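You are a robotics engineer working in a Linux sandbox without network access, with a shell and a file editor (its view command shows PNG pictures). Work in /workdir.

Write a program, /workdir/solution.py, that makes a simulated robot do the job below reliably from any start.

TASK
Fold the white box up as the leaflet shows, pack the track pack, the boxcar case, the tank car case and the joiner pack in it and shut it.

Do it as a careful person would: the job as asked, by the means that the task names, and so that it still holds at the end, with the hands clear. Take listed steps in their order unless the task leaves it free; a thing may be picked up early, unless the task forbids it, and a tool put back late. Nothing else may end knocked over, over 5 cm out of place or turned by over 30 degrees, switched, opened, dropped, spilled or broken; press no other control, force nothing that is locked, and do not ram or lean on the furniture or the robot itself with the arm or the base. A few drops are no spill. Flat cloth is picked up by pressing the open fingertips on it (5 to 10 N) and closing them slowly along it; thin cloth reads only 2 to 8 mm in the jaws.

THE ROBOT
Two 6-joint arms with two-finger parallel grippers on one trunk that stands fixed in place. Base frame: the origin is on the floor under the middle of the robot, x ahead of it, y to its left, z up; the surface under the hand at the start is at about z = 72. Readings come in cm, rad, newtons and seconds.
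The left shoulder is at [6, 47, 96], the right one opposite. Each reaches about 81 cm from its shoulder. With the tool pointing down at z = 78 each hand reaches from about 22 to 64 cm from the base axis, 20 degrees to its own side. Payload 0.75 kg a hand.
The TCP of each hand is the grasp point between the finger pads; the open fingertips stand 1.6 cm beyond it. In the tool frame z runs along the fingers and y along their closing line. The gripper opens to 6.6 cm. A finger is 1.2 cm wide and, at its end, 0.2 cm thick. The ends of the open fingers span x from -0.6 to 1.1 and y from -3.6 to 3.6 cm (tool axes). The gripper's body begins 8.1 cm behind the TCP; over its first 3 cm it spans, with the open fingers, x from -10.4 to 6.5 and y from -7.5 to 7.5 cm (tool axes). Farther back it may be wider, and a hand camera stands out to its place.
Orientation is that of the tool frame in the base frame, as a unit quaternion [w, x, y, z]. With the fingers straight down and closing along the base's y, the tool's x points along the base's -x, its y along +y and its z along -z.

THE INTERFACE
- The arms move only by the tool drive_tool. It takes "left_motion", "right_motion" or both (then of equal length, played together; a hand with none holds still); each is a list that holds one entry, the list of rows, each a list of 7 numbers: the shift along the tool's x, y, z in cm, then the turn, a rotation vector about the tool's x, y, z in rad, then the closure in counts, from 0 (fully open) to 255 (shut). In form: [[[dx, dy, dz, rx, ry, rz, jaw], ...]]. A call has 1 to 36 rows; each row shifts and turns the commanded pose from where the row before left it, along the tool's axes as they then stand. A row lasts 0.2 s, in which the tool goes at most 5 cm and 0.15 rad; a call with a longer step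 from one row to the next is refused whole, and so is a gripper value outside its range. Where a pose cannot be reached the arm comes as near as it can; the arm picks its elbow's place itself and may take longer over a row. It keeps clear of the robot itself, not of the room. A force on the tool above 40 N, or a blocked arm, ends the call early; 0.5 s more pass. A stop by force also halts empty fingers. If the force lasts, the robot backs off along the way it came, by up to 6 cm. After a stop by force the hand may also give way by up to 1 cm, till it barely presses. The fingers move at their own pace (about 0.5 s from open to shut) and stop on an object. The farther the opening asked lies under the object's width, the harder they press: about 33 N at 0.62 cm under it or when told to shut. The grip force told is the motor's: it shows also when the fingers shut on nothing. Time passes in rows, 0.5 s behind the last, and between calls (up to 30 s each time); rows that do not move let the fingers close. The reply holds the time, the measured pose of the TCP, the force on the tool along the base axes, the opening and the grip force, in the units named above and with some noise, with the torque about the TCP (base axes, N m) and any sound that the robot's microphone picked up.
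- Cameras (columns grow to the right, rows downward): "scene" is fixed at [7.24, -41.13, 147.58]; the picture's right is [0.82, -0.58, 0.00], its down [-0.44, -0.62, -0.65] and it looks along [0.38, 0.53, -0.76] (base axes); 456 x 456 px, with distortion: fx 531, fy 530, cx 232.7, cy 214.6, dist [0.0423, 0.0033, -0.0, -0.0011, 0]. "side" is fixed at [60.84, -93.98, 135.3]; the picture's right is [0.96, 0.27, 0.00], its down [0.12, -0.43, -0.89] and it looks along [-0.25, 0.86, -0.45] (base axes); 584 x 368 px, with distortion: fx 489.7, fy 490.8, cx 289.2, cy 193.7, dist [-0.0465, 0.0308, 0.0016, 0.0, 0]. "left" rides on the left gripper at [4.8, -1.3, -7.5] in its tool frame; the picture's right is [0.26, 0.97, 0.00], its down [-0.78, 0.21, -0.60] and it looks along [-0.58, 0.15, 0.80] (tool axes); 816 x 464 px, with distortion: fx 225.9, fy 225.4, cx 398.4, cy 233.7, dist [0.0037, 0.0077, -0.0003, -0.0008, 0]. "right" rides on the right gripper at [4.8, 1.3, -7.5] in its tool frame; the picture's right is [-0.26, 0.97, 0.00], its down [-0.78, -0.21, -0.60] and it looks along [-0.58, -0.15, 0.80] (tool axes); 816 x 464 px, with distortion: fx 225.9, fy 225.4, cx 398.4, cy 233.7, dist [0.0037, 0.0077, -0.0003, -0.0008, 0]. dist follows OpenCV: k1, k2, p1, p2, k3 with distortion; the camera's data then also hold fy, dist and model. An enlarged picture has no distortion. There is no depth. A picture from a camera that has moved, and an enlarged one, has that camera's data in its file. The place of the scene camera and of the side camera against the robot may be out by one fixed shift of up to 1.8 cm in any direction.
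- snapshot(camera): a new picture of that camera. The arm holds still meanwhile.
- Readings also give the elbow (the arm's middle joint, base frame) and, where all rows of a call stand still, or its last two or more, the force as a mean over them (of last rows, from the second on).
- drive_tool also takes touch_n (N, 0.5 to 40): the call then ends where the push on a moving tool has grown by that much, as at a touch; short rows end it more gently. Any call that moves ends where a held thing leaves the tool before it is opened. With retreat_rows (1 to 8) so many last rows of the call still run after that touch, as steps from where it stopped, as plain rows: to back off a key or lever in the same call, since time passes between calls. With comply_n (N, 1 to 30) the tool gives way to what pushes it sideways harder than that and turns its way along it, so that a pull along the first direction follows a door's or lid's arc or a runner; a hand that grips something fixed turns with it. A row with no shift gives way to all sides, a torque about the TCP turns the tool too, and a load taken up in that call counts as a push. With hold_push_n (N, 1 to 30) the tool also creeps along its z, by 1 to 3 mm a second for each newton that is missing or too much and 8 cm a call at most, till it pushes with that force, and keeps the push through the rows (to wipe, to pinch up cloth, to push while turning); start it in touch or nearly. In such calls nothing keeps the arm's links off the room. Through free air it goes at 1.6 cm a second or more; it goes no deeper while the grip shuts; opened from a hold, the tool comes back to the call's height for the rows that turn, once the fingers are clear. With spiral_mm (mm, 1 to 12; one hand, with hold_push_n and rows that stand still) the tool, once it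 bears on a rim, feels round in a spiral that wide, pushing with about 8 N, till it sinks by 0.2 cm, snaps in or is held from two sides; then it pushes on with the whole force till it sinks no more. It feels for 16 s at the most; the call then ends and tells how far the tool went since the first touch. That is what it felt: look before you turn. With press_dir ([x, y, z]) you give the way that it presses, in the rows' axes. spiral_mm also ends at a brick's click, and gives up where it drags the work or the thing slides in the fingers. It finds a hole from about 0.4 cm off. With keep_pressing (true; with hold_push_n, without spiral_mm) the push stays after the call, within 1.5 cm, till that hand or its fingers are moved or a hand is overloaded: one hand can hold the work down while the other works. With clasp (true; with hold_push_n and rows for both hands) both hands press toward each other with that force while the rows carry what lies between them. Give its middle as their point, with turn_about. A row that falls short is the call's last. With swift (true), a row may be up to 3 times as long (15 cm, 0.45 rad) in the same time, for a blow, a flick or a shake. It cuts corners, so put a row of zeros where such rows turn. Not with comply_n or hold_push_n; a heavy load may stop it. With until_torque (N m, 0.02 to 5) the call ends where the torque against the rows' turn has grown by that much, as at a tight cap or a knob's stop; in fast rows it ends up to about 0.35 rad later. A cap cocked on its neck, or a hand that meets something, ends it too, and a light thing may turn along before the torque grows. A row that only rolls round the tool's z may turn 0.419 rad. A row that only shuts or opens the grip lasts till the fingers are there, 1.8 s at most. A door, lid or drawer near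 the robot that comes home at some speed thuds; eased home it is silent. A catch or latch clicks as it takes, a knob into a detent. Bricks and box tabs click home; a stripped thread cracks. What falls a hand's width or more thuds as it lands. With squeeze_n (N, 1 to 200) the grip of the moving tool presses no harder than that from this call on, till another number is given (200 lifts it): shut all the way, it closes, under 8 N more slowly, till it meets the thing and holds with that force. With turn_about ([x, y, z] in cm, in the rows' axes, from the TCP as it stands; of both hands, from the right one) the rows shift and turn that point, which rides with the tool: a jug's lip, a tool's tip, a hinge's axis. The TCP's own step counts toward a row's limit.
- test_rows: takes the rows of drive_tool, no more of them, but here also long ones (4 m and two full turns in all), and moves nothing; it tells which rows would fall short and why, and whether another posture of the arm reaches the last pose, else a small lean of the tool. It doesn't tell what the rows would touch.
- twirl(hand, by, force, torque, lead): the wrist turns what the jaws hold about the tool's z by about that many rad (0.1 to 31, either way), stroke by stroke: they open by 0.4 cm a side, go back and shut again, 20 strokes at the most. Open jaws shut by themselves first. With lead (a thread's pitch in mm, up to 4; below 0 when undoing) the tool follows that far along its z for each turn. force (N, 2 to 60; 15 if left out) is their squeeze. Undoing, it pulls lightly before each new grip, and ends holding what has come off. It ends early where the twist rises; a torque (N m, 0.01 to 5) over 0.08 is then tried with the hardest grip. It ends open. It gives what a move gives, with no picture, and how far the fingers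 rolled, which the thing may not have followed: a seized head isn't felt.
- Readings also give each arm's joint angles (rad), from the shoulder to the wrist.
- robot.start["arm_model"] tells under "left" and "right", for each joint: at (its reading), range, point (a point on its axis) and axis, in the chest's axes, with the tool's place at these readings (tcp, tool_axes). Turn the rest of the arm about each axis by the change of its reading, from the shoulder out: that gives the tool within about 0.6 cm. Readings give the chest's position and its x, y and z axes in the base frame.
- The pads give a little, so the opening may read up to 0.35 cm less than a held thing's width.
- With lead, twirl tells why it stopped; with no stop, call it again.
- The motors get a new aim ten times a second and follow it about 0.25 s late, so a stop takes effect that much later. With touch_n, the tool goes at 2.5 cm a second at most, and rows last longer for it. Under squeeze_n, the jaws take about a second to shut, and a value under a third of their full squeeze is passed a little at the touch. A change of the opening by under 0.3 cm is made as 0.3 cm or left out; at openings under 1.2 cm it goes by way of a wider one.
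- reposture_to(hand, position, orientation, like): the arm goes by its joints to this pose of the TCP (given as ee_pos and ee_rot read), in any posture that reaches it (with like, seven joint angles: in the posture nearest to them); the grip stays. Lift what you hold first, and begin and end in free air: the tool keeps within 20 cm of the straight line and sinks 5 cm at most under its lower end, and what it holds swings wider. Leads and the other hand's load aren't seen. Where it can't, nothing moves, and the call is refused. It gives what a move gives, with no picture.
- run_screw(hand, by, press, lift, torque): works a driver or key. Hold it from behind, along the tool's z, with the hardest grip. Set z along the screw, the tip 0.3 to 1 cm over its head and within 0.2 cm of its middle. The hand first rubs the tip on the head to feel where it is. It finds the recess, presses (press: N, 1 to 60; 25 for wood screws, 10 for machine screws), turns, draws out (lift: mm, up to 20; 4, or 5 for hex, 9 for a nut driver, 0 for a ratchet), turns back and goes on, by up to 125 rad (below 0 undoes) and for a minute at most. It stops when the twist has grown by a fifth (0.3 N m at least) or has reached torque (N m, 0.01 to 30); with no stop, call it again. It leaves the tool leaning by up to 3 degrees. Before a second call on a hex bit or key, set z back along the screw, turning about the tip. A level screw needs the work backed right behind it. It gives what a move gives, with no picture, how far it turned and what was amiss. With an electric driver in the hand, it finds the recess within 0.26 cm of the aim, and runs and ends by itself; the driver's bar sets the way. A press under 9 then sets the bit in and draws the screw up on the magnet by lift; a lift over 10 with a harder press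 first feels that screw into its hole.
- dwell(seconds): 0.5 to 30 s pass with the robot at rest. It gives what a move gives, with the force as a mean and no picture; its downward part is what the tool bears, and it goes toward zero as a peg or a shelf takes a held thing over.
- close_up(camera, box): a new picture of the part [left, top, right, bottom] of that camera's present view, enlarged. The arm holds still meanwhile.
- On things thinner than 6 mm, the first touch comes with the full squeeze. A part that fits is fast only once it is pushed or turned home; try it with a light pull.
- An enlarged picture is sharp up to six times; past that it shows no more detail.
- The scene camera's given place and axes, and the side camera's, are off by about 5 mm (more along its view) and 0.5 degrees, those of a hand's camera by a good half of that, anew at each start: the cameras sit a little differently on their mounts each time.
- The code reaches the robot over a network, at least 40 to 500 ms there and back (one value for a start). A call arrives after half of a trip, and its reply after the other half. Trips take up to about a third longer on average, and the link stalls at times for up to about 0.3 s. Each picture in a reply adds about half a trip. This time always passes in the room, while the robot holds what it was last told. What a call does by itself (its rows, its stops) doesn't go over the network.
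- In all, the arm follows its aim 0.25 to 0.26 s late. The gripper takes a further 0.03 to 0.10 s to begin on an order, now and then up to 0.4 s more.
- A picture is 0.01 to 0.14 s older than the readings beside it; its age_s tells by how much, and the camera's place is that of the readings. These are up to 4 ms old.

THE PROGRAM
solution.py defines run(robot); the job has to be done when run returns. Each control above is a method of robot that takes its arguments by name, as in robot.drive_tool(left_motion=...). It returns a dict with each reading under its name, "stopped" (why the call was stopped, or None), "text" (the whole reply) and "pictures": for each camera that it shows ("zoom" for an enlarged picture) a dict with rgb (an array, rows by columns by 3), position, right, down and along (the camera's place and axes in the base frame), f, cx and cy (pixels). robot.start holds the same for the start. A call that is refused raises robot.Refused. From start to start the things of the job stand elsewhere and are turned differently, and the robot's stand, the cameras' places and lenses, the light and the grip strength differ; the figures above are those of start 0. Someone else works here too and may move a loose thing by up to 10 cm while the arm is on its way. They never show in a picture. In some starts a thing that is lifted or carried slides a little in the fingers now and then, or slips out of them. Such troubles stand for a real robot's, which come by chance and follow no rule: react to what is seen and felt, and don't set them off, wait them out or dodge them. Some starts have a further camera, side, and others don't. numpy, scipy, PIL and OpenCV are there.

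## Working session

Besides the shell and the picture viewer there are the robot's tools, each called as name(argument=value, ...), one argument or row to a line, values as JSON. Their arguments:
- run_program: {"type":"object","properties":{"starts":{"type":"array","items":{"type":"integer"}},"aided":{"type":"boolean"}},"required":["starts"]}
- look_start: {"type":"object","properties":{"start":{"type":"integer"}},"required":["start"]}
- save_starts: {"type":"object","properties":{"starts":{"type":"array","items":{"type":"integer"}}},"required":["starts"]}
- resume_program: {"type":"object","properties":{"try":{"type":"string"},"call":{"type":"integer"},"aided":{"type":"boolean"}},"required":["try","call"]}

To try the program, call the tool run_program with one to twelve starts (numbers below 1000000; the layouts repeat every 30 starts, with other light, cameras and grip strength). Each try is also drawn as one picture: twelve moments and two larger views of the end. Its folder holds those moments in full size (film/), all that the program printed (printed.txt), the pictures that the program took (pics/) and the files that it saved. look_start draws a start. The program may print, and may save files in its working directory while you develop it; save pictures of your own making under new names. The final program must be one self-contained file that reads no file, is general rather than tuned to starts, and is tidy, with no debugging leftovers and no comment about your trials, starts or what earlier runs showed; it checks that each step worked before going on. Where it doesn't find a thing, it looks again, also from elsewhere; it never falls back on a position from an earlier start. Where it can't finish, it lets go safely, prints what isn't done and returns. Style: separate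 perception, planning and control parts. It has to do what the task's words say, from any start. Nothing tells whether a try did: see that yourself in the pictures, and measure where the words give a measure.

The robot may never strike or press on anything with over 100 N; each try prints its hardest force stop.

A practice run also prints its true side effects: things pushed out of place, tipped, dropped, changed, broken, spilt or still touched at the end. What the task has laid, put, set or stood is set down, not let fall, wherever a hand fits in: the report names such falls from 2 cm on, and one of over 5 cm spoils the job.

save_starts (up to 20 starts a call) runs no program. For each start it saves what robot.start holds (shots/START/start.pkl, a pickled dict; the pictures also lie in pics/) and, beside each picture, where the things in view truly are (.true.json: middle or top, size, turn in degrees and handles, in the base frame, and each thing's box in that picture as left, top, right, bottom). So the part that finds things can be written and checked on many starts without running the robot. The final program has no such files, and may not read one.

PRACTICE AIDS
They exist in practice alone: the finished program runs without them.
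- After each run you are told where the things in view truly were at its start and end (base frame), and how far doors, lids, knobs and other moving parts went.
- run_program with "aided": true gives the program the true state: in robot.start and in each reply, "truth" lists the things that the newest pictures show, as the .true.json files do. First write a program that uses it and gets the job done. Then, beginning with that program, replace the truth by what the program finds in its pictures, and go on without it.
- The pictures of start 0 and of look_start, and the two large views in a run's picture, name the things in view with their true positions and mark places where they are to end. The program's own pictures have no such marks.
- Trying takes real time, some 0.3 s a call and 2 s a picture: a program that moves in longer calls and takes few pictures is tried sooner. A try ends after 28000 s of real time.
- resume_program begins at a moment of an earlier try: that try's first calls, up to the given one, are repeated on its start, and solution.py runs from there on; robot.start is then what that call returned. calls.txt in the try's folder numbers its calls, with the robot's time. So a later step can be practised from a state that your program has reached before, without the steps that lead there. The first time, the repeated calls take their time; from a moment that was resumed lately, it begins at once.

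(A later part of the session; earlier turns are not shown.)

```bash
cd /workdir && cat dev/f/b_perception.py
```

```text
# ======================================================================================================================
# Perception
# ======================================================================================================================

FINGER = np.array([(0.9, 0, 0), (-0.2, 0, 0), (0.9, 0.25, 0), (-0.2, 0.25, 0), (2.6, 0.2, -7.2), (-2.4, 0.2, -7.2),
                   (-3, 0.2, -9.5), (2.8, 3.0, -6.0), (1.8, 6, -7.2), (-2.6, 8, -9)])
PLACE = ('x', 'y', 'yaw')
FLAPS = {name: (-45 if 'ear' in name else -3, 120) for name in PANELS if name not in ('floor', 'wall top', 'inner wall')}


class Eye:
    """A hand camera, and what it has taught about its arm.

    The values: six joint offsets, the shift (3) and lean (2) of the arm's base, the shift (3) and turn (3) of the camera.
    """

    SPREAD = np.r_[np.radians([2, 2, 2, 3, 3, 3]), [0.2] * 3, np.radians([0.3] * 2), [0.3] * 3, np.radians([0.4] * 3)]

    def __init__(self, nominal, picture, p, R):
        position, axes = self.told(picture)
        self.nominal, self.mount = nominal, (R.T @ (position - p), R.T @ axes)
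        self.grey = np.full(3, 128.0)
        self.learn(0 * self.SPREAD)

    def learn(self, values):
        self.values, self.kin = values, self.nominal.skewed(values[:6], values[6:9], values[9:11])
        self.seat = self.mount[0] + values[11:14], rotation(values[14:]) @ self.mount[1]

    @staticmethod
    def told(picture):
        axes = np.stack([picture['right'], picture['down'], picture['along']], 1)
        return picture['position'] - TABLE, Rotation.from_matrix(axes).as_matrix()

    def joints(self, picture):
        """The joint angles at which a picture was taken."""
        position, axes = self.told(picture)
        R = axes @ self.mount[1].T
        return self.nominal.inverse(position - R @ self.mount[0], R)

    def camera(self, q):
        p, R = self.kin.forward(q)
        return p + R @ self.seat[0], R @ self.seat[1]


class View:
    """One picture of a hand camera: its log brightness, its warmth of colour and where the fingers hide it."""

    def __init__(self, picture, eye, width):
        self.picture, self.eye, self.q = picture, eye, eye.joints(picture)
        self.rgb = cv2.GaussianBlur(picture['rgb'].astype(np.float32), (0, 0), 0.8)
        self.light = np.log(self.rgb.mean(2) + 5)
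        self.warmth = cv2.GaussianBlur(np.log((self.rgb[..., 0] + 15) / (self.rgb[..., 2] + 15)), (0, 0), 1.0)
        self.broad = cv2.GaussianBlur(self.light, (0, 0), 2.0)
        hidden = np.zeros(self.light.shape, np.uint8)
        for side in (1, -1):
            pixels = self.project((FINGER + [0, width / 2, 0]) * [1, side, 1], eye.seat)
            cv2.fillConvexPoly(hidden, cv2.convexHull(pixels.clip(-3000, 3000).astype(np.int32)), 1)
        self.fingers = cv2.dilate(hidden, np.ones((13, 13), np.uint8)) > 0
        self.free = ~self.fingers & (cv2.erode(self.light, np.ones((3, 3), np.uint8)) > np.log(50))
        self.free[[0, -1]] = self.free[:, [0, -1]] = False
        self.shake = np.zeros(6)

    def camera(self, shake=None):
        (position, axes), shake = self.eye.camera(self.q), self.shake if shake is None else shake
        return position + shake[:3], rotation(shake[3:]) @ axes

    def project(self, points, camera):
        d, lens = (points - camera[0]) @ camera[1], self.picture
        depth = np.maximum(d[..., 2], 0.01)
        x, y = np.clip(d[..., 0] / depth, -9, 9), np.clip(d[..., 1] / depth, -9, 9)
        k1, k2, p1, p2, k3 = lens.get('dist', np.zeros(5))
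        r2 = np.minimum(x * x + y * y, 6)
        gain = 1 + r2 * (k1 + r2 * (k2 + r2 * k3))
        return np.stack([lens['cx'] + lens['f'] * (x * gain + 2 * p1 * x * y + p2 * (r2 + 2 * x * x)),
                         lens['cy'] + lens.get('fy', lens['f']) * (y * gain + p1 * (r2 + 2 * y * y) + 2 * p2 * x * y)], -1)

    @staticmethod
    def pick(image, pixels):
        """The image's values at the nearest pixels."""
        height, width = image.shape[:2]
        return image[(pixels[..., 1] + 0.5).clip(0, height - 1).astype(int), (pixels[..., 0] + 0.5).clip(0, width - 1).astype(int)]

    @staticmethod
    def blend(image, pixels):
        """The image's values between pixels, for a two-dimensional array of them."""
        if not pixels.size:
            return np.zeros(pixels.shape[:2])
        return cv2.remap(image, pixels.astype(np.float32), None, cv2.INTER_LINEAR, borderMode=cv2.BORDER_REPLICATE)


def border_samples(spacing=0.6):
    """Points along every panel's border: the panel's number, the point and the way out of the panel."""
    samples = []
    for number, (_, _, _, outline) in enumerate(PANELS.values()):
        corners = np.c_[outline, np.zeros(len(outline))]
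        sense = np.sign(np.cross(corners, np.roll(corners, -1, 0))[:, 2].sum())
        for a, b in zip(corners, np.roll(corners, -1, 0)):
            count = int(np.linalg.norm(b - a) / spacing)
            samples += [(number, a + (b - a) * (i + 0.5) / count, sense * cross(unit(b - a), Z)) for i in range(count)]
    return [np.array(column) for column in zip(*samples)]


def panel_map():
    """The flat blank as a raster of panel numbers, 20 cells to the cm, with its origin in the middle."""
    cells = np.full((1600, 1600), 255, np.uint8)
    for number, (_, _, _, outline) in enumerate(PANELS.values()):
        cv2.fillPoly(cells, [np.round(np.array(outline) * 20 + 800).astype(np.int32)], number)
    return cells


BORDER_PANEL, BORDER_POINT, BORDER_OUT = border_samples()
PANEL_MAP = panel_map()
RIM = View.pick(PANEL_MAP, (BORDER_POINT + 0.9 * BORDER_OUT)[:, :2] * 20 + 800) == 255


def frames(box):
    return [np.array(column) for column in zip(*map(box.frame, PANELS))]


def cast(box, origin, points):
    """For each panel and each ray from `origin` through a point: how far beyond that point they meet, or inf."""
    R, t = frames(box)
    start, end = np.einsum('ki,kij->kj', origin - t, R)[:, None], (points - t[:, None]) @ R
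    share = start[..., 2] / (start[..., 2] - end[..., 2] + 1e-9)
    met = View.pick(PANEL_MAP, (start + share[..., None] * (end - start))[..., :2] * 20 + 800)
    hit = (met == np.arange(len(PANELS))[:, None]) & (share > 0)
    return np.where(hit, (share - 1) * np.linalg.norm(points - origin, axis=1), np.inf)


def border(box, local=BORDER_POINT, panel=BORDER_PANEL):
    R, t = frames(box)
    return t[panel] + np.einsum('nij,nj->ni', R[panel], local)


def family(names):
    """Which points of the border belong to these panels or to those that hang on them."""
    members = set(names)
    for name, (parent, *_) in PANELS.items():
        members |= {name} if parent in members else set()
    return np.array([name in members for name in PANELS])[BORDER_PANEL]


def buried(box):
    """Which points of the border lie inside the doubled front wall or under the shut lid."""
    names = [name for name in ('right front ear', 'left front ear') if min(box[name], box['wall top']) > 60]
    if box['back wall'] + box['lid'] > 170:
        names += ['right back ear', 'left back ear', 'right lid wing', 'left lid wing', 'lid flap']
    return family(names)


class Edges:
    """The points of the box's borders that should show as edges in a view.

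    A cut edge that is turned to the camera shows as a thin brown line (`cut`). Other edges show as steps: `sign` is 1
    where the card should be lighter than what lies beyond it, -1 where darker and 0 where that is open. Hollow creases
    show too softly to be of use. Distances across an edge count in grains: a pixel from afar, a millimetre from near.
    """

    def __init__(self, box, view, anywhere=False):
        camera, (R, t) = view.camera(), frames(box)
        face = np.sign(((camera[0] - t) * R[..., 2]).sum(1))
        normals, out = R[..., 2] * face[:, None], np.einsum('nij,nj->ni', R[BORDER_PANEL], BORDER_OUT)
        normal, sight = normals[BORDER_PANEL], camera[0] - border(box)
        distance = np.linalg.norm(sight, axis=1)
        sight, along = sight / distance[:, None], np.cross(out, normal)
        facing, cut = (normal * sight).sum(1), RIM & ((out * sight).sum(1) > 0.3) & (np.abs(normal[:, 2]) < 0.9)
        local = BORDER_POINT + HALF_CARD * (np.where(RIM, 0.6 * ~cut, 1) * face[BORDER_PANEL])[:, None] * Z
        local += HALF_CARD * ~RIM[:, None] * BORDER_OUT
        points, outward = border(box, local), np.cross(sight, along)
        outward *= np.sign((outward * out).sum(1, keepdims=True)) / np.linalg.norm(outward, axis=1, keepdims=True)
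        shown = (anywhere | view.pick(view.free, view.project(points, camera))) & ~buried(box)
        index = np.flatnonzero(shown & ((facing > 0.12) | cut))
        behind = cast(box, camera[0], (points + 0.3 * outward)[index])
        beyond, gap = normals[behind.argmin(0)], behind.min(0, initial=np.inf)
        hollow = (gap < 1.5) & ((beyond * out[index]).sum(1) < 0.5)
        keep = (cast(box, camera[0], (points - 0.1 * outward)[index]).min(0, initial=np.inf) > -0.5) & (gap > -0.5)
        keep &= cut[index] | np.isinf(gap) | ~hollow & ((normal[index] * beyond).sum(1) < cosd(30))
        step = (normal[index, 2] - np.where(np.isinf(gap), 0.1, beyond[:, 2]))[keep]
        self.view, self.index, self.sign = view, index[keep], np.sign(step) * (np.abs(step) > 0.45)
        self.local, self.out, self.cut, points = (a[self.index] for a in (local, outward, cut, points))
        self.pixels = view.project(points, camera)
        self.along = view.project(points + 0.2 * along[self.index], camera) - self.pixels
        length = np.linalg.norm(self.along, axis=1) + 1e-9
        across = self.along[:, ::-1] * [1, -1] / length[:, None]
        ahead = ((view.project(points + 0.05 * self.out, camera) - self.pixels) * across).sum(1)
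        self.across, self.weight = across * np.where(ahead < 0, -1, 1)[:, None], np.minimum(0.75 * length, 1)
        self.grain = np.hypot(0.8, 0.07 * view.picture['f'] / distance[self.index])

    def points(self, box):
        return border(box, self.local, BORDER_PANEL[self.index])

    def strength(self, offsets):
        """How much like its edge the picture looks at these offsets (half a grain apart) from each point."""
        lines = self.pixels[:, None] + offsets[:, None] * (self.across * self.grain[:, None])[:, None]
        light, warmth = (sum(self.view.blend(image, lines + k * self.along[:, None]) for k in (-1, 0, 1)) / 3
                         for image in (self.view.light, self.view.warmth))
        free, pale = self.view.pick(self.view.free, lines), light - 1.5 * warmth
        drop = (light + 0.5 * warmth)[:, 2:-6] - (light + 0.5 * warmth)[:, 6:-2]
        step = np.where(self.sign[:, None] == 0, 0.6 * np.abs(drop), self.sign[:, None] * drop)
        line = np.minimum(pale[:, :-8], pale[:, 8:]) - pale[:, 4:-4]
        return np.where(self.cut[:, None], 1.5 * line.clip(0) + 0.3 * np.abs(drop), step) * (free[:, 2:-6] & free[:, 6:-2])

    def match(self, reach):
        """Looks up to `reach` grains to either side of each point for the edge."""
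        offsets = np.arange(-reach - 3, reach + 3.1, 0.5)
        strength, offsets = self.strength(offsets), offsets[4:-4]
        peaks = (strength[:, 1:-1] >= strength[:, :-2]) & (strength[:, 1:-1] > strength[:, 2:])
        merit = np.minimum(strength[:, 1:-1], 0.3) * peaks / (1 + (offsets[1:-1] / reach) ** 2)
        rows, best = np.arange(len(strength)), merit.argmax(1) + 1
        a, b, c = (strength[rows, best + k] for k in (-1, 0, 1))
        self.merit, self.offset = merit.max(1), offsets[best] + 0.25 * (a - c) / np.minimum(a - 2 * b + c, -1e-6)
        self.found = self.merit > 0.05
        self.agreeing = self.found & (np.abs(self.offset) < 1.6)
        return self

    def offsets(self, box, camera):
        """By how many grains the points move across their edges with another box or camera."""
        return ((self.view.project(self.points(box), camera) - self.pixels) * self.across).sum(1) / self.grain

    def errors(self, box, camera):
        return ((self.offsets(box, camera) - self.offset) * np.sqrt(self.weight))[self.found]

    def support(self):
        return (self.weight * (np.minimum(self.merit / 0.12, 1) - 0.4)).sum()

    def convincing(self):
        return self.agreeing.sum() > 25 and self.agreeing.mean() > 0.55


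def descend(errors, start, prior, spread, scale, rounds=3):
    """Robust least squares: makes the errors (pixels) small, with the values held to `prior` by their `spread`."""
    x = np.array(start, float)
    e = errors(x)
    J = np.stack([(errors(x + d) - e) * 1000 for d in np.diag(spread) / 1000], 1)
    away = begin = (x - prior) / spread
    for _ in range(2 * rounds):
        weights = 0.3 / (1 + ((e + J @ (away - begin)) / scale) ** 2)
        away = np.linalg.solve(J.T * weights @ J + np.eye(len(x)), J.T * weights @ (J @ begin - e))
    return prior + away * spread


def flat_outline():
    return BORDER_POINT[RIM][::2], BORDER_OUT[RIM][::2]


def placed(points, places):
    """Points of the box's frame at each of many places."""
    c, s = cosd(places[:, 2:]), sind(places[:, 2:])
    return np.stack([places[:, :1] + c * points[:, 0] - s * points[:, 1], places[:, 1:2] + s * points[:, 0] + c * points[:, 1],
                     points[:, 2] + 0 * c], -1).astype(np.float32)


def contrast(view, image, inner, outer, places):
    """For each place, by how much the image is higher at the inner points than at the outer ones (1 each at most)."""
    camera, image, scores = [part.astype(np.float32) for part in view.camera()], np.where(view.free, image, np.nan), []
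    for some in np.array_split(places, len(places) // 1000 + 1):
        a, b = (view.pick(image, view.project(placed(points, some), camera)) for points in (inner, outer))
        scores.append(np.nansum(np.clip(a - b, -1, 1), 1))
    return np.concatenate(scores)


def around(place, span, size):
    return place + grid(*(np.arange(-a, a + b / 2, b) for a, b in zip(span, size)))


def align(box, view):
    """The edges that match once the view has been shifted and turned to fit the box."""
    for reach in (12, 9, 6, 4, 3, 3):
        edges = Edges(box, view).match(reach)
        view.shake = descend(lambda x: edges.errors(box, view.camera(x)), view.shake, np.zeros(6),
                             np.r_[1, 1, 1, 0.06, 0.06, 0.06], reach / 4)
    edges = Edges(box, view).match(3)
    view.shake = np.zeros(6)
    return edges


def find_blank(views):
    """The flat blank's rough place, and its edges as matched in each view."""
    axes = np.arange(22, 64, 1.5), np.arange(-10, 52, 1.5), np.arange(-60, 61, 4.0)
    places, (points, out) = grid(*axes), flat_outline()
    scores = [contrast(view, view.broad / 0.3, points - out, points + out, places) for view in views]
    cubes = [score.reshape([len(axis) for axis in axes]) for score in scores]
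    best = places[sum(ndimage.maximum_filter(cube, (7, 7, 5)) + ndimage.maximum_filter(cube, 3) for cube in cubes).argmax()]
    near = (np.abs(places - best) <= [7.5, 7.5, 12]).all(1)
    return Box(*best), [align(Box(*places[near][score[near].argmax()]), view) for view, score in zip(views, scores)]


def relocate(box, views, loose):
    """The box at the place, anywhere near its last one, where its settled panels stand out best from the table."""
    places, scores = around(box.place, (13.5, 13.5, 45), (1.5, 1.5, 5)), 0
    for view in views:
        edges = Edges(box, view, anywhere=True)
        use = (edges.sign > 0) & ~family(loose)[edges.index]
        points, out = box.local(edges.points(box))[use][::2], (edges.out @ box.R)[use][::2]
        scores = scores + contrast(view, view.broad / 0.3, points - 1.2 * out, points + 1.2 * out, places)
    return box.moved(places[scores.argmax()])


def locate(box, views, loose):
    """The box at the place, close to its last one, that fits the edges of its settled panels best."""
    changes, offsets = around(0, (2.4, 2.4, 7), (0.2, 0.2, 0.7)).astype(np.float32), np.arange(-42, 42.1, 0.5)
    scores = -1.5 * np.linalg.norm(changes * [1, 1, 0.3], axis=1)
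    for view in views:
        edges = Edges(box, view)
        use = np.flatnonzero(~family(loose)[edges.index])
        if len(use):
            slopes = [edges.offsets(box.moved(box.place + 0.1 * d), view.camera()) * 10 for d in np.eye(3)]
            merit = ndimage.uniform_filter1d(ndimage.maximum_filter1d((edges.strength(offsets) / 0.15).clip(0, 1), 5), 3)
            merit = (merit - merit.mean(1, keepdims=True)) * edges.weight[:, None]
            for k in use:
                scores += merit[k].take((changes @ [2 * slope[k] for slope in slopes] + 80.5).astype(int), mode='clip')
    return box.moved(box.place + changes[scores.argmax()])


def refine(box, views, spreads, reaches):
    """Fits the box's place and some creases (a dict of name to leeway) to the edges near where they are expected."""
    keys = [*PLACE, *spreads]
    spread = np.r_[0.5, 0.5, 2, list(spreads.values()), np.tile([0.0015] * 3, len(views))]
    x = prior = np.r_[[box[key] for key in keys], np.zeros(3 * len(views))]

    def errors(x):
        shape, shakes = box.but(dict(zip(keys, x))), x[len(keys):].reshape(-1, 3)
        return np.concatenate([m.errors(shape, m.view.camera(np.r_[0, 0, 0, shake])) for m, shake in zip(matches, shakes)])

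    for reach in reaches:
        matches = [Edges(box, view).match(reach) for view in views]
        x = descend(errors, x, prior, spread, reach / 4)
        box = box.but(dict(zip(keys, x)))
    return box


def support(box, views, reach):
    return sum(Edges(box, view).match(reach).support() for view in views)


def scan(box, views, ranges):
    """The box with these creases at the angles, within their ranges, that the views bear out best."""
    size, reach = (3.0, 2.5) if len(ranges) == 1 else (5.0, 6)
    tries = grid(*(np.arange(low, high + 1, size) for low, high in ranges.values()))
    scores, shapes = np.array([support(box.but(dict(zip(ranges, angles))), views, reach) for angles in tries]), []
    for _ in range(3):
        best = tries[scores.argmax()]
        scores[np.abs(tries - best).max(1) < 1.5 * size] = -np.inf
        shapes.append(refine(box.but(dict(zip(ranges, best))), views, dict.fromkeys(ranges, 6), (reach + 1, 3)))
    return max(shapes, key=lambda shape: support(shape, views, 2))


class Evidence:
    """How far some views bear out a box."""

    def __init__(self, box, views):
        matches = [Edges(box, view).match(2) for view in views]
        self.index, weight, sign, cut, out, self.agreeing = (
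            np.concatenate([getattr(edges, key) for edges in matches])
            for key in ('index', 'weight', 'sign', 'cut', 'out', 'agreeing'))
        self.weight = weight * np.where(cut | (sign > 0), 1, 0.3)
        self.direction = np.abs(out @ box.R[:, :2]).argmax(1)

    def tally(self, part):
        return self.weight[part] @ self.agreeing[part], self.weight[part].sum()

    def of(self, name):
        """How much is found of the borders that move with a crease, and how much of them is expected to show."""
        return self.tally(family([name])[self.index])

    def confirms(self, name):
        found, expected = self.of(name)
        return found > 0.4 * expected + 1.5

    def denies(self, name):
        found, expected = self.of(name)
        return found < 0.35 * expected - 2

    def share(self):
        """The share of the expected edges that are found: along u or along v, whichever is less."""
        return min((found + 1) / (expected + 4) for found, expected in (self.tally(self.direction == k) for k in (0, 1)))


def track(box, views, groups, wide=False):
    """Finds the box again. Each of the groups is a dict of creases that may have moved, with their ranges.

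    Any other panel that is not where it was is looked for as well.
    """
    loose = [name for ranges in groups for name in ranges]
    if wide:
        box = relocate(box, views, loose)
    box = locate(box, views, loose)
    for ranges in groups + groups[:-1]:
        box = scan(box, views, ranges)
    leeway = {**{name: 2 for name in FLAPS if abs(box[name]) > 5}, **dict.fromkeys(loose, 6)}
    box = refine(box, views, leeway, (4, 3))
    evidence = Evidence(box, views)
    for name in filter(evidence.denies, FLAPS):
        shape = scan(box, views, {name: FLAPS[name]})
        if Evidence(shape, views).confirms(name) and support(shape, views, 2) > support(box, views, 2) + 6:
            box = shape
    return refine(box, views, leeway, (2,))


def calibrate(box, matches, eyes, scales):
    """Fits the flat blank's place and both eyes' values to the matched edges."""
    def adopt(x):
        for eye, values in zip(eyes, np.split(x[3:], len(eyes))):
            eye.learn(values)
        return Box(*x[:3])

    def errors(x):
        blank = adopt(x)
        return np.concatenate([edges.errors(blank, edges.view.camera()) for edges in matches])

    x = np.r_[box.place, np.ravel([eye.values for eye in eyes])]
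    for scale in scales:
        x = descend(errors, x, np.r_[box.place, 0 * x[3:]], np.r_[10, 10, 20, np.tile(Eye.SPREAD, len(eyes))], scale)
    return adopt(x)


def balance(eye, box, views):
    """Learns the table's colour in this eye, from around the flat blank."""
    points, out = flat_outline()
    ring, colours = placed(points + 2 * out, box.place[None])[0], []
    for view in views:
        if view.eye is eye:
            pixels = view.project(ring, view.camera())
            colours.append(view.pick(view.rgb, pixels)[view.pick(view.free, pixels)])
    eye.grey = np.median(np.concatenate(colours), 0)


def top_view(view, image, cells):
    """The image at these points of the room, nan where they are hidden or seen too flatly."""
    camera = view.camera()
    pixels = view.project(cells, camera)
    seen = view.pick(view.free, pixels) & (np.linalg.norm(cells - camera[0], axis=-1) < 3 * camera[0][2])
    return np.where(seen, view.pick(image, pixels), np.nan)


def consensus(maps):
    """The mean of what several views tell, and near zero where few of them do."""
    return np.nansum(maps, 0) / (np.isfinite(maps).sum(0) + 1)


class Slab:
    """A block that lies flat: its length, width and height, its colour (hue, leeway, strength) and where it rests."""

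    def __init__(self, size, colour=None, place=(0, 0, 0), base=0.0, clearness=0.0):
        self.size, self.colour, self.clearness = np.array(size, float), colour, clearness
        self.place, self.base, self.top = np.array(place, float), base, base + size[2]

    def at(self, place, base, clearness=0.0):
        return Slab(self.size, self.colour, place, base, clearness)

    def tipped(self):
        return Slab(self.size[[0, 2, 1]], self.colour)

    def outside(self, points):
        """How far points lie outside the block, seen from above."""
        return (np.abs(Box(*self.place).local(points)[..., :2]) - self.size[:2] / 2).max(-1)

    def rim(self, grown=0.0):
        """Points round the top's border, moved outward by `grown`, in the block's own frame."""
        a, b = self.size[:2] / 2
        along, across = (np.linspace(-1, 1, int(4 * n) if n < 6 else 24) * (n - 0.3) for n in (a, b))
        return np.r_[grid(along, [-b - grown, b + grown], [self.top]), grid([-a - grown, a + grown], across, [self.top])]

    def outline(self):
        return placed(self.rim(), self.place[None])[0]

    def tint(self, view):
        """How much each pixel of a view has the block's colour."""
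        hue, leeway, strength = self.colour
        red, green, blue = np.moveaxis(np.minimum(view.rgb / view.eye.grey, 245 / view.eye.grey.max()), 2, 0)
        colour = (red - (green + blue) / 2 + 0.866j * (green - blue)) * np.exp(-1j * np.radians(hue))
        gate = np.clip(3 - 3 * np.abs(np.angle(colour, deg=True)) / leeway, 0, 1)
        return (np.clip(1.5 * np.abs(colour) / strength - 0.5, 0, 1) * gate).astype(np.float32)

    def find(self, views, base, near=None):
        """The block where the views show it, resting at height `base`, with how clearly they do (0 to 1)."""
        slab, tints = self.at(self.place, base), [self.tint(view) for view in views]
        if near is None:
            xs, ys = np.arange(12, 80, 0.5), np.arange(-50, 60, 0.5)
            cells = grid(xs, ys, [slab.top]).reshape(len(xs), len(ys), 3)
            mass = consensus([top_view(view, tint, cells) for view, tint in zip(views, tints)])
            near = cells.reshape(-1, 3)[ndimage.gaussian_filter(mass, self.size[0] / 2).argmax()] * [1, 1, 0]

        def scores(places, band):
            inner, outer = slab.rim(-band), slab.rim(band)
            return np.array([contrast(*pair, inner, outer, places) for pair in zip(views, tints)]) / len(inner)

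        coarse = self.size[0] / 25 + 0.2
        places = around(near, (6 * coarse, 6 * coarse, 90), (coarse, coarse, 7.5))
        places = around(places[scores(places, coarse).sum(0).argmax()], (coarse, coarse, 6), (0.1, 0.1, 1))
        each = scores(places, 0.2)
        total = each.sum(0)
        best = total >= total.max() - 0.01 * abs(total.max())
        return self.at(places[best].mean(0), base, each[:, total.argmax()].max())


PACKS = {'joiner pack': Slab((5.2, 3.6, 2.0), (220, 45, 0.25)), 'tank car case': Slab((7.8, 3.8, 2.1), (130, 65, 0.15)),
         'boxcar case': Slab((7.8, 3.8, 2.1), (2, 21, 0.35)), 'track pack': Slab((11.5, 3.2, 1.8), (54, 17, 0.55))}
BOARD = Slab((28.0, 15.0, 0.6), (30, 13, 0.4))


def find_pack(name, views, rests, near=None):
    """A pack on whichever of `rests` it lies, or on the table; on its side if it clearly shows so."""
    place = PACKS[name].find(views, 0.3, near).place
    base = max([0] + [rest.top for rest in rests if rest.outside(place * [1, 1, 0]) < 0])
    flat, tipped = (shape.find(views, base, place) for shape in (PACKS[name], PACKS[name].tipped()))
    return tipped if tipped.clearness > 1.3 * flat.clearness else flat


def find_leaflet(views, box):
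    """The middle and the yaw of the leaflet's foot, which lies beyond the blank."""
    foot = grid([0], np.linspace(-21, 21, 29), [0])
    place, span, size = np.array([box['x'] + 28, 20, 0]), (18, 34, 24), (1, 2, 3)
    for band in (1.2, 0.8):
        places = around(place, span, size)
        scores = sum(contrast(view, view.broad / 0.25, foot + band * (0.3 * X + Z), foot - band * X, places) for view in views)
        place, span, size = places[scores.argmax()], size, (0.25, 0.5, 0.5)
    return place


def find_table(views, box):
    """The x of the table's near edge and the y of the wall at its left end."""
    xs, ys = np.arange(8, 60, 0.25), np.arange(-20, 100, 0.5)
    cells = grid(xs, ys, [0]).reshape(len(xs), len(ys), 3)
    card = ndimage.binary_dilation(View.pick(PANEL_MAP, box.local(cells)[..., :2] * 20 + 800) < 255, iterations=6)
    light, warmth = (np.where(card, np.nan, [top_view(view, getattr(view, name), cells) for view in views])
                     for name in ('light', 'warmth'))
    step = np.abs(light[:, 3:] - light[:, :-3]) + 2 * np.abs(warmth[:, 3:] - warmth[:, :-3])
    across = consensus(np.minimum(step, 0.1))[:, ys < 60].mean(1)
    across -= ndimage.median_filter(across, 17)
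    edge = xs[np.argmax(across * (xs[:-3] < box['x']))] + 0.4
    groove = np.minimum(light[..., 8:], light[..., :-8]) - light[..., 4:-4]
    along = consensus(np.clip(groove, -0.1, 0.1))[xs > edge].mean(0)
    return edge, ys[4:-4][np.argmax(along * (ys[4:-4] > box['y'] + 25))]
```

```bash
cd /workdir && sed -n 1,330p dev/f/c_planning.py
```

```text
# ======================================================================================================================
# Planning
# ======================================================================================================================

JAW = np.array([(0.9, 0.2, 0), (-0.2, 0.2, 0), (1.7, 1.2, -3.5), (-1.4, 1.2, -3.5), (2.5, 2.3, -7), (-2.5, 2.3, -7)])
BODY = np.r_[grid([-2.4, 2.4], [-7.2, 7.2], [-10.5]), grid([-10.4, 6.5], [-2, 2], [-9.7]), [(-12, 0, -14), (6.5, 0, -13)],
             grid([-3.3, 3.3], [-3.3, 3.3], [-15, -22])]
PLACES = grid(np.arange(28, 57, 1.5), np.arange(-8, 42, 2.0), np.arange(-40, 46, 5.0))
EASY, FAIR = 2.5, 0.9


def hand_points(w):
    jaw = JAW + [0, w / 2, 0]
    return np.r_[jaw, jaw * [1, -1, 1], BODY]


def leaning(box, lean, side=0.0):
    """Closing along v, with the fingers pointing toward +v by `lean` and toward +u by `side`."""
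    return box.R @ turn(Y, -side) @ turn(X, lean) @ DOWN


def lifted(goal, height):
    return {**goal, 'p': goal['p'] + height * Z}


def backed(goal, distance):
    return {**goal, 'p': goal['p'] - distance * goal['R'][:, 2]}


def apart(hands, other):
    """Roughly how far each of a stack of hands (as points) is from another hand."""
    return np.linalg.norm(hands[..., None, :] - other, axis=-1).min((1, 2)) - 4


def crowding(goals, other):
    """By how much a hand at any of these goals comes too near to the other hand at its goal."""
    hands = np.array([goal['p'] + hand_points(goal.get('w', 0)) @ goal['R'].T for goal in [other, *goals]])
    return max(0, 0.3 - apart(hands[1:], hands[0]).min())


class Way:
    """One way for the hands to do a step. `poses` lists, arm by arm, the poses that decide whether it can be done."""

    cost, limit = 0.0, EASY

    def __init__(self, **choices):
        vars(self).update(choices)

    @classmethod
    def all(cls, **choices):
        return [cls(**dict(zip(choices, values))) for values in itertools.product(*choices.values())]


class Drag(Way):
    """The open fingertips press on the flat blank to drag it."""

    def pose(self, box, z=0.1):
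        return dict(p=box.at(0, 5, z), R=box.R @ turn(Z, self.spin) @ DOWN, w=OPEN)

    def poses(self, box):
        return [(self.arm, [self.pose(box, 6), self.pose(box)])]


class Pinch(Way):
    """The jaws hold a standing side wall (`side` is 1 for the right one); `roll` lifts that side of the box."""

    @property
    def cost(self):
        return abs(self.lean) / 60 + 0.2 * (self.arm.name == 'right')

    def pose(self, box, z=3.3, roll=0.0):
        raised = turn(box.R[:, 1], -self.side * roll)
        return dict(p=box.at(-9.1 * self.side, self.v) + raised @ box.R @ [18.2 * self.side, 0, z],
                    R=raised @ box.R @ turn(X, self.lean) @ tool(self.flip * X))

    def poses(self, box):
        return [(self.arm, [dict(self.pose(box, z), w=3.0) for z in (7.5, 3.3)])]


class Straddle(Way):
    """One fingertip holds the card down inside a crease that lies on the table; the other one bends the flap up."""

    @property
    def cost(self):
        return abs(self.along) / 20 + 0.8 * (self.arm.name == 'right')

    def aim(self, box):
        _, pivot, out, outline = PANELS[self.name]
        self.length = ((np.array(outline) - pivot) @ out).max()
        self.out = box.R @ [*out, 0]
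        self.axis = cross(self.out, Z)
        self.crease = box.at(*pivot) + self.along * self.axis
        return self

    def tool(self, roll):
        return turn(self.axis, roll) @ tool(self.flip * self.out)

    def pose(self, inside, roll, span, z=0.0):
        """The inner fingertip stands `inside` the crease, the outer one `span` from it along the ray at `roll`."""
        ray = turn(self.axis, roll) @ self.out
        return dict(p=self.crease - inside * self.out + z * Z + ray * span / 2, R=self.tool(roll))

    def poses(self, box):
        self.aim(box)
        keys = ((0.7, -3, OPEN, 7), (0.7, -3, OPEN, 0), (1.2, 16, 6, 0), (2.5, 26, 4.5, 0), (3.3, 36, 3, 0), (1.2, 46, 5.8, 0),
                (3.3, 46, 1, 0))
        return [(self.arm, [dict(self.pose(*key), w=key[2]) for key in keys])]


class Pin(Way):
    """The shut fingertips hold the flat front flap down, away from the ears on `side`."""

    @property
    def cost(self):
        return self.tilt / 100

    def pose(self, box):
        R = box.R @ turn(Z, self.toward) @ turn(Y, -self.tilt) @ DOWN
        return dict(p=box.at(-7.2 * self.side, -17.8, 0.2), R=R, w=0.0)

    def poses(self, box):
        return [(self.arm, [lifted(self.pose(box), 6), self.pose(box)])]


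class Twist(Way):
    """The jaws hold an ear from above and swing it round its crease, while the other hand pins the box."""

    def cost(self):
        return self.pin.cost + crowding([self.pose(Box(), angle) for angle in range(-30, 161, 10)], self.pin.pose(Box()))

    @property
    def name(self):
        return f"{'right' if self.side > 0 else 'left'} {'back' if self.end > 0 else 'front'} ear"

    def pose(self, box, angle, z=3.3):
        way = box.R @ [-self.side * sind(angle), self.end * cosd(angle), 0]
        return dict(p=box.at(9.1 * self.side, 8.22 * self.end, z) + 4.3 * way, R=tool(self.flip * cross(Z, way)))

    def poses(self, box):
        swing = [dict(self.pose(box, *key), w=2.5) for key in ((-33, 7.5), (-33,), (30,), (95,), (164,))]
        return [(self.arm, swing), *self.pin.poses(box)]


class Curl(Way):
    """The left hand holds the box by its right wall; the right one curls the front flap over and squeezes it home.

    Each key: the share of the way from the box's first place to its second, u and v (from the crease) and z of the
    inner fingertip, the tool's lean and side tilt, and the opening.
    """

    UNDER = (0, 5.5, -12.5, 2.0, 45, 0, 0), (0, 5.5, -9.9, 2.0, 45, 0, 0)
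    RISE = (0, 5, -9, 3, 45, 0, 0), (0.15, 4, -7.5, 4.3, 45, 0, 0), (0.4, 3, -5.5, 6.2, 45, 0, 1.5), (0.7, 1.5, -3, 7.8, 45, 0, 3)
    OVER = ((1, 0, -0.3, 8.6, 45, 0, 4.6), (1, 0, 1.4, 8.3, 45, 0, 4.6), (1, 0, 2.8, 7.3, 45, 0, 4.6),
            (1, 0, 3.5, 5.4, 40, 0.23, 4.7), (1, 0, 3.3, 3.8, 25, 0.55, 3.75), (1, 0, 2.9, 2.4, 10, 0.9, 3.05),
            (1, 0, 2.4, 1.8, 0, 1, 2.5))
    TILT = 16

    def cost(self):
        near = crowding([self.pose(Box(), key) for key in self.RISE + self.OVER], self.pinch.pose(Box()))
        return abs(self.tilt - 22) / 15 + self.pinch.cost + near

    def pose(self, box, key):
        _, u, v, z, lean, side, w = key
        R = leaning(box, lean, side * self.tilt)
        return dict(p=box.at(u, v - 8.45, z) - R[:, 1] * w / 2, R=R, w=w)

    def jaws(self, box, w, z):
        return self.pose(box, (1, 0, w - 0.08, z, 0, 1, w))

    def poses(self, box):
        if self.first:
            held = [dict(self.pinch.pose(box, 7.5), w=3.0)] + [dict(self.pinch.pose(box, roll=r), w=0.0) for r in (0, self.TILT)]
            return [(self.pinch.arm, held), (self.arm, [self.pose(box, key) for key in self.UNDER])]
        keys = [self.pose(box, key) for key in self.OVER[::2]] + [self.jaws(box, 2.5, 0.9)]
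        return [(self.pinch.arm, [dict(self.pinch.pose(box, z), w=3.0) for z in (3.3, 7.5)]), (self.arm, keys)]


class Lid(Way):
    """A way in which the left hand's shut fingertips push the lid from behind."""

    @staticmethod
    def push(box, wall, lid, clear=0.0):
        lean = np.interp(wall + lid, [30, 90, 180], [-62, -50, -25])
        return dict(p=box.but({'back wall': wall, 'lid': lid}).on('lid', 0, 27, -0.2 - clear), R=leaning(box, lean), w=0.0)

    def behind(self, box):
        """Where these fingertips come down, beyond the lid's end."""
        return dict(self.push(box, 0, 0), p=box.at(0, 37, 4.5))


class Scoop(Lid):
    """The right hand pitches the box by its front wall, so that the left one gets under the lid."""

    PITCH = 16

    @property
    def cost(self):
        return abs(self.tilt - 25) / 15

    def clamp(self, box, pitch=0.0, z=2.8):
        pitched = turn(box.R[:, 0], pitch)
        return dict(p=box.at(0, -8.5) + pitched @ box.R @ [0, 0.3, z], R=pitched @ leaning(box, 0, self.tilt))

    def poses(self, box):
        pushes = [self.behind(box)] + [self.push(box, *key) for key in ((20, 0), (55, 0), (90, 0), (90, 25))]
        clamps = [dict(self.clamp(box, *key), w=2.5) for key in ((0, 7.5), (0, 2.8), (self.PITCH, 2.8))]
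        return [(self.left, pushes), (self.right, clamps)]


class Shut(Lid):
    """The left hand lowers the lid and straddles its hinge; the right one bends the tuck flap in and presses.

    `gape` is the lid's angle above the level.
    """

    @property
    def cost(self):
        return self.tilt / 25

    def stop(self, box, v=-8.7, z=3.6):
        return dict(p=box.at(0, v, z), R=leaning(box, 50), w=0.0)

    @staticmethod
    def hinge(box, gape=20):
        shape = box.but({'back wall': 87, 'lid': 93 - gape})
        front, rear = shape.on('lid', 0, 19, -HALF_CARD), shape.on('back wall', 0, 12.05, -HALF_CARD)
        _, v, z = (front - rear) @ box.R
        return dict(p=(front + rear) / 2, R=leaning(box, -np.degrees(np.arctan2(z, -v))), w=np.hypot(v, z))

    def astride(self, box, lean, w):
        """With the front fingertip where `hinge` has it."""
        goal, R = self.hinge(box), leaning(box, lean)
        return dict(p=goal['p'] - goal['R'][:, 1] * goal['w'] / 2 + R[:, 1] * w / 2, R=R, w=w)

    def vee(self, box, gape, tuck, wall=86.3):
        shape = box.but({'back wall': wall, 'lid': 180 - wall - gape, 'lid flap': tuck})
        top, front = shape.on('lid', 0, 27, -HALF_CARD), shape.on('lid flap', 0, 32.8, -HALF_CARD)
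        _, v, z = (top - front) @ box.R
        R = box.R @ turn(X, np.degrees(np.arctan2(z, v))) @ turn(Y, -self.tilt) @ DOWN
        return dict(p=(top + front) / 2, R=R, w=np.hypot(v, z))

    def press(self, box, lean, w, sink=0.0):
        """With the upper fingertip where the last `vee` has it."""
        goal, R = self.vee(box, 11.5, 106), box.R @ turn(X, lean) @ turn(Y, -self.tilt) @ DOWN
        return dict(p=goal['p'] + goal['R'][:, 1] * goal['w'] / 2 - R[:, 1] * w / 2 - sink * Z, R=R, w=w)

    def poses(self, box):
        pushes = [self.push(box, *key) for key in ((30, 0, 2), (90, 0), (90, 40), (90, 74))]
        pushes += [self.astride(box, -8, 0.0), self.astride(box, -8, OPEN), self.hinge(box)]
        tucks = [self.stop(box), self.stop(box, -13.5, 10), backed(self.vee(box, 20, 50), 3.5), self.vee(box, 11.5, 106)]
        return [(self.left, pushes), (self.right, tucks + [self.press(box, 15, 6.5, 2.3)])]


class Stow(Way):
    """A pack is taken with the fingers leaning along its length, and set down at its spot (u, v, turn) in the box."""

    SPOTS = {'joiner pack': (2.4, 4.1, 0), 'tank car case': (4.9, -2.4, 90), 'boxcar case': (-0.15, -2.4, 90),
             'track pack': (-5.0, 0.0, 90)}
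    DEPTH, CARRY = 0.8, 11.0

    @property
    def spot(self):
        return self.SPOTS[self.name]

    @property
    def width(self):
        return self.pack.size[1 if self.spot[2] else 0]

    @property
    def cost(self):
        swept = abs(self.spot[1] - np.sign(self.lean) * (4.5 * sind(abs(self.lean)) + 2) / cosd(self.lean))
        return abs(self.lean) / 100 + abs(self.roll) / 12 + 0.4 * (self.arm.name == 'left') + 9 * (swept > 7.6)

    def take(self, z=0.0):
        x, y, yaw = self.pack.place
        R = turn(Z, yaw - self.spot[2] + self.half) @ turn(Y, self.roll) @ turn(X, self.lean) @ tool(self.flip * X)
        play = 1.2 if self.pack.base == FLOOR else 2.2
        return dict(p=np.array([x, y, self.pack.base + self.DEPTH + z]), R=R, w=min(OPEN, self.width + play))

    def put(self, box, z=0.0):
        R = box.R @ turn(X, self.lean) @ tool(self.flip * X)
        return dict(p=box.at(*self.spot[:2], FLOOR + self.DEPTH + z), R=R)

    def reaches(self):
        return [self.take(z) for z in (0, 3, 6, self.CARRY)]

    def poses(self, box):
        return [(self.arm, [dict(self.put(box, z), w=self.width + 0.6) for z in (self.CARRY, 5, 0)])]


class Rake(Way):
    """The fingertips press on a pack's top to draw it to where it is easier to take."""

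    @property
    def cost(self):
        return self.tilt / 100

    def pose(self, z=0.0):
        p = np.r_[self.pack.place[:2], self.pack.top + z]
        return dict(p=p, R=turn(Z, heading(p - self.arm.kin.shoulder)) @ turn(Y, -self.tilt) @ DOWN, w=1.0)

    def reaches(self):
        return [self.pose(z) for z in (0.5, 5)]


class Room:
    """What stands around the work: the table's edge, the wall, the leaflet, the board, the packs and the robot's deck."""

    def __init__(self, edge, wall, leaflet):
        self.edge, self.wall, self.leaflet, self.slabs = edge, wall, Box(*leaflet), {}

    def gaps(self, points, ignore=()):
        """Roughly how far each point is from the nearest of these things."""
        x, y, z = np.moveaxis(points, -1, 0)
        a, b, _ = np.moveaxis(self.leaflet.local(points), -1, 0)
        deck = np.maximum(x - 18, z - 11.7)
        gaps = [np.where((z < 5.8) & (x > 9), np.maximum(deck, 1), deck), self.wall - y,
                np.maximum(np.maximum(0.45 * z - 0.9 * a, np.abs(b) - 21), z - 26.5)]
        gaps += [np.maximum(slab.outside(points), 2 * (z - slab.top))
                 for name, slab in self.slabs.items() if name not in ignore]
        return np.min(gaps, 0)

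    def ease(self, arm, p, R, w, ignore=()):
        """How much room an arm has in each of a stack of poses: cm, or tenths of a rad at its joints. And the joints."""
        q = arm.kin.inverse(p, R)
        ease = np.minimum(10 * arm.kin.margin(q), EASY)
        fine = ease > -0.5
        points = p[fine][:, None] + hand_points(w) @ np.swapaxes(R[fine], 1, 2)
```

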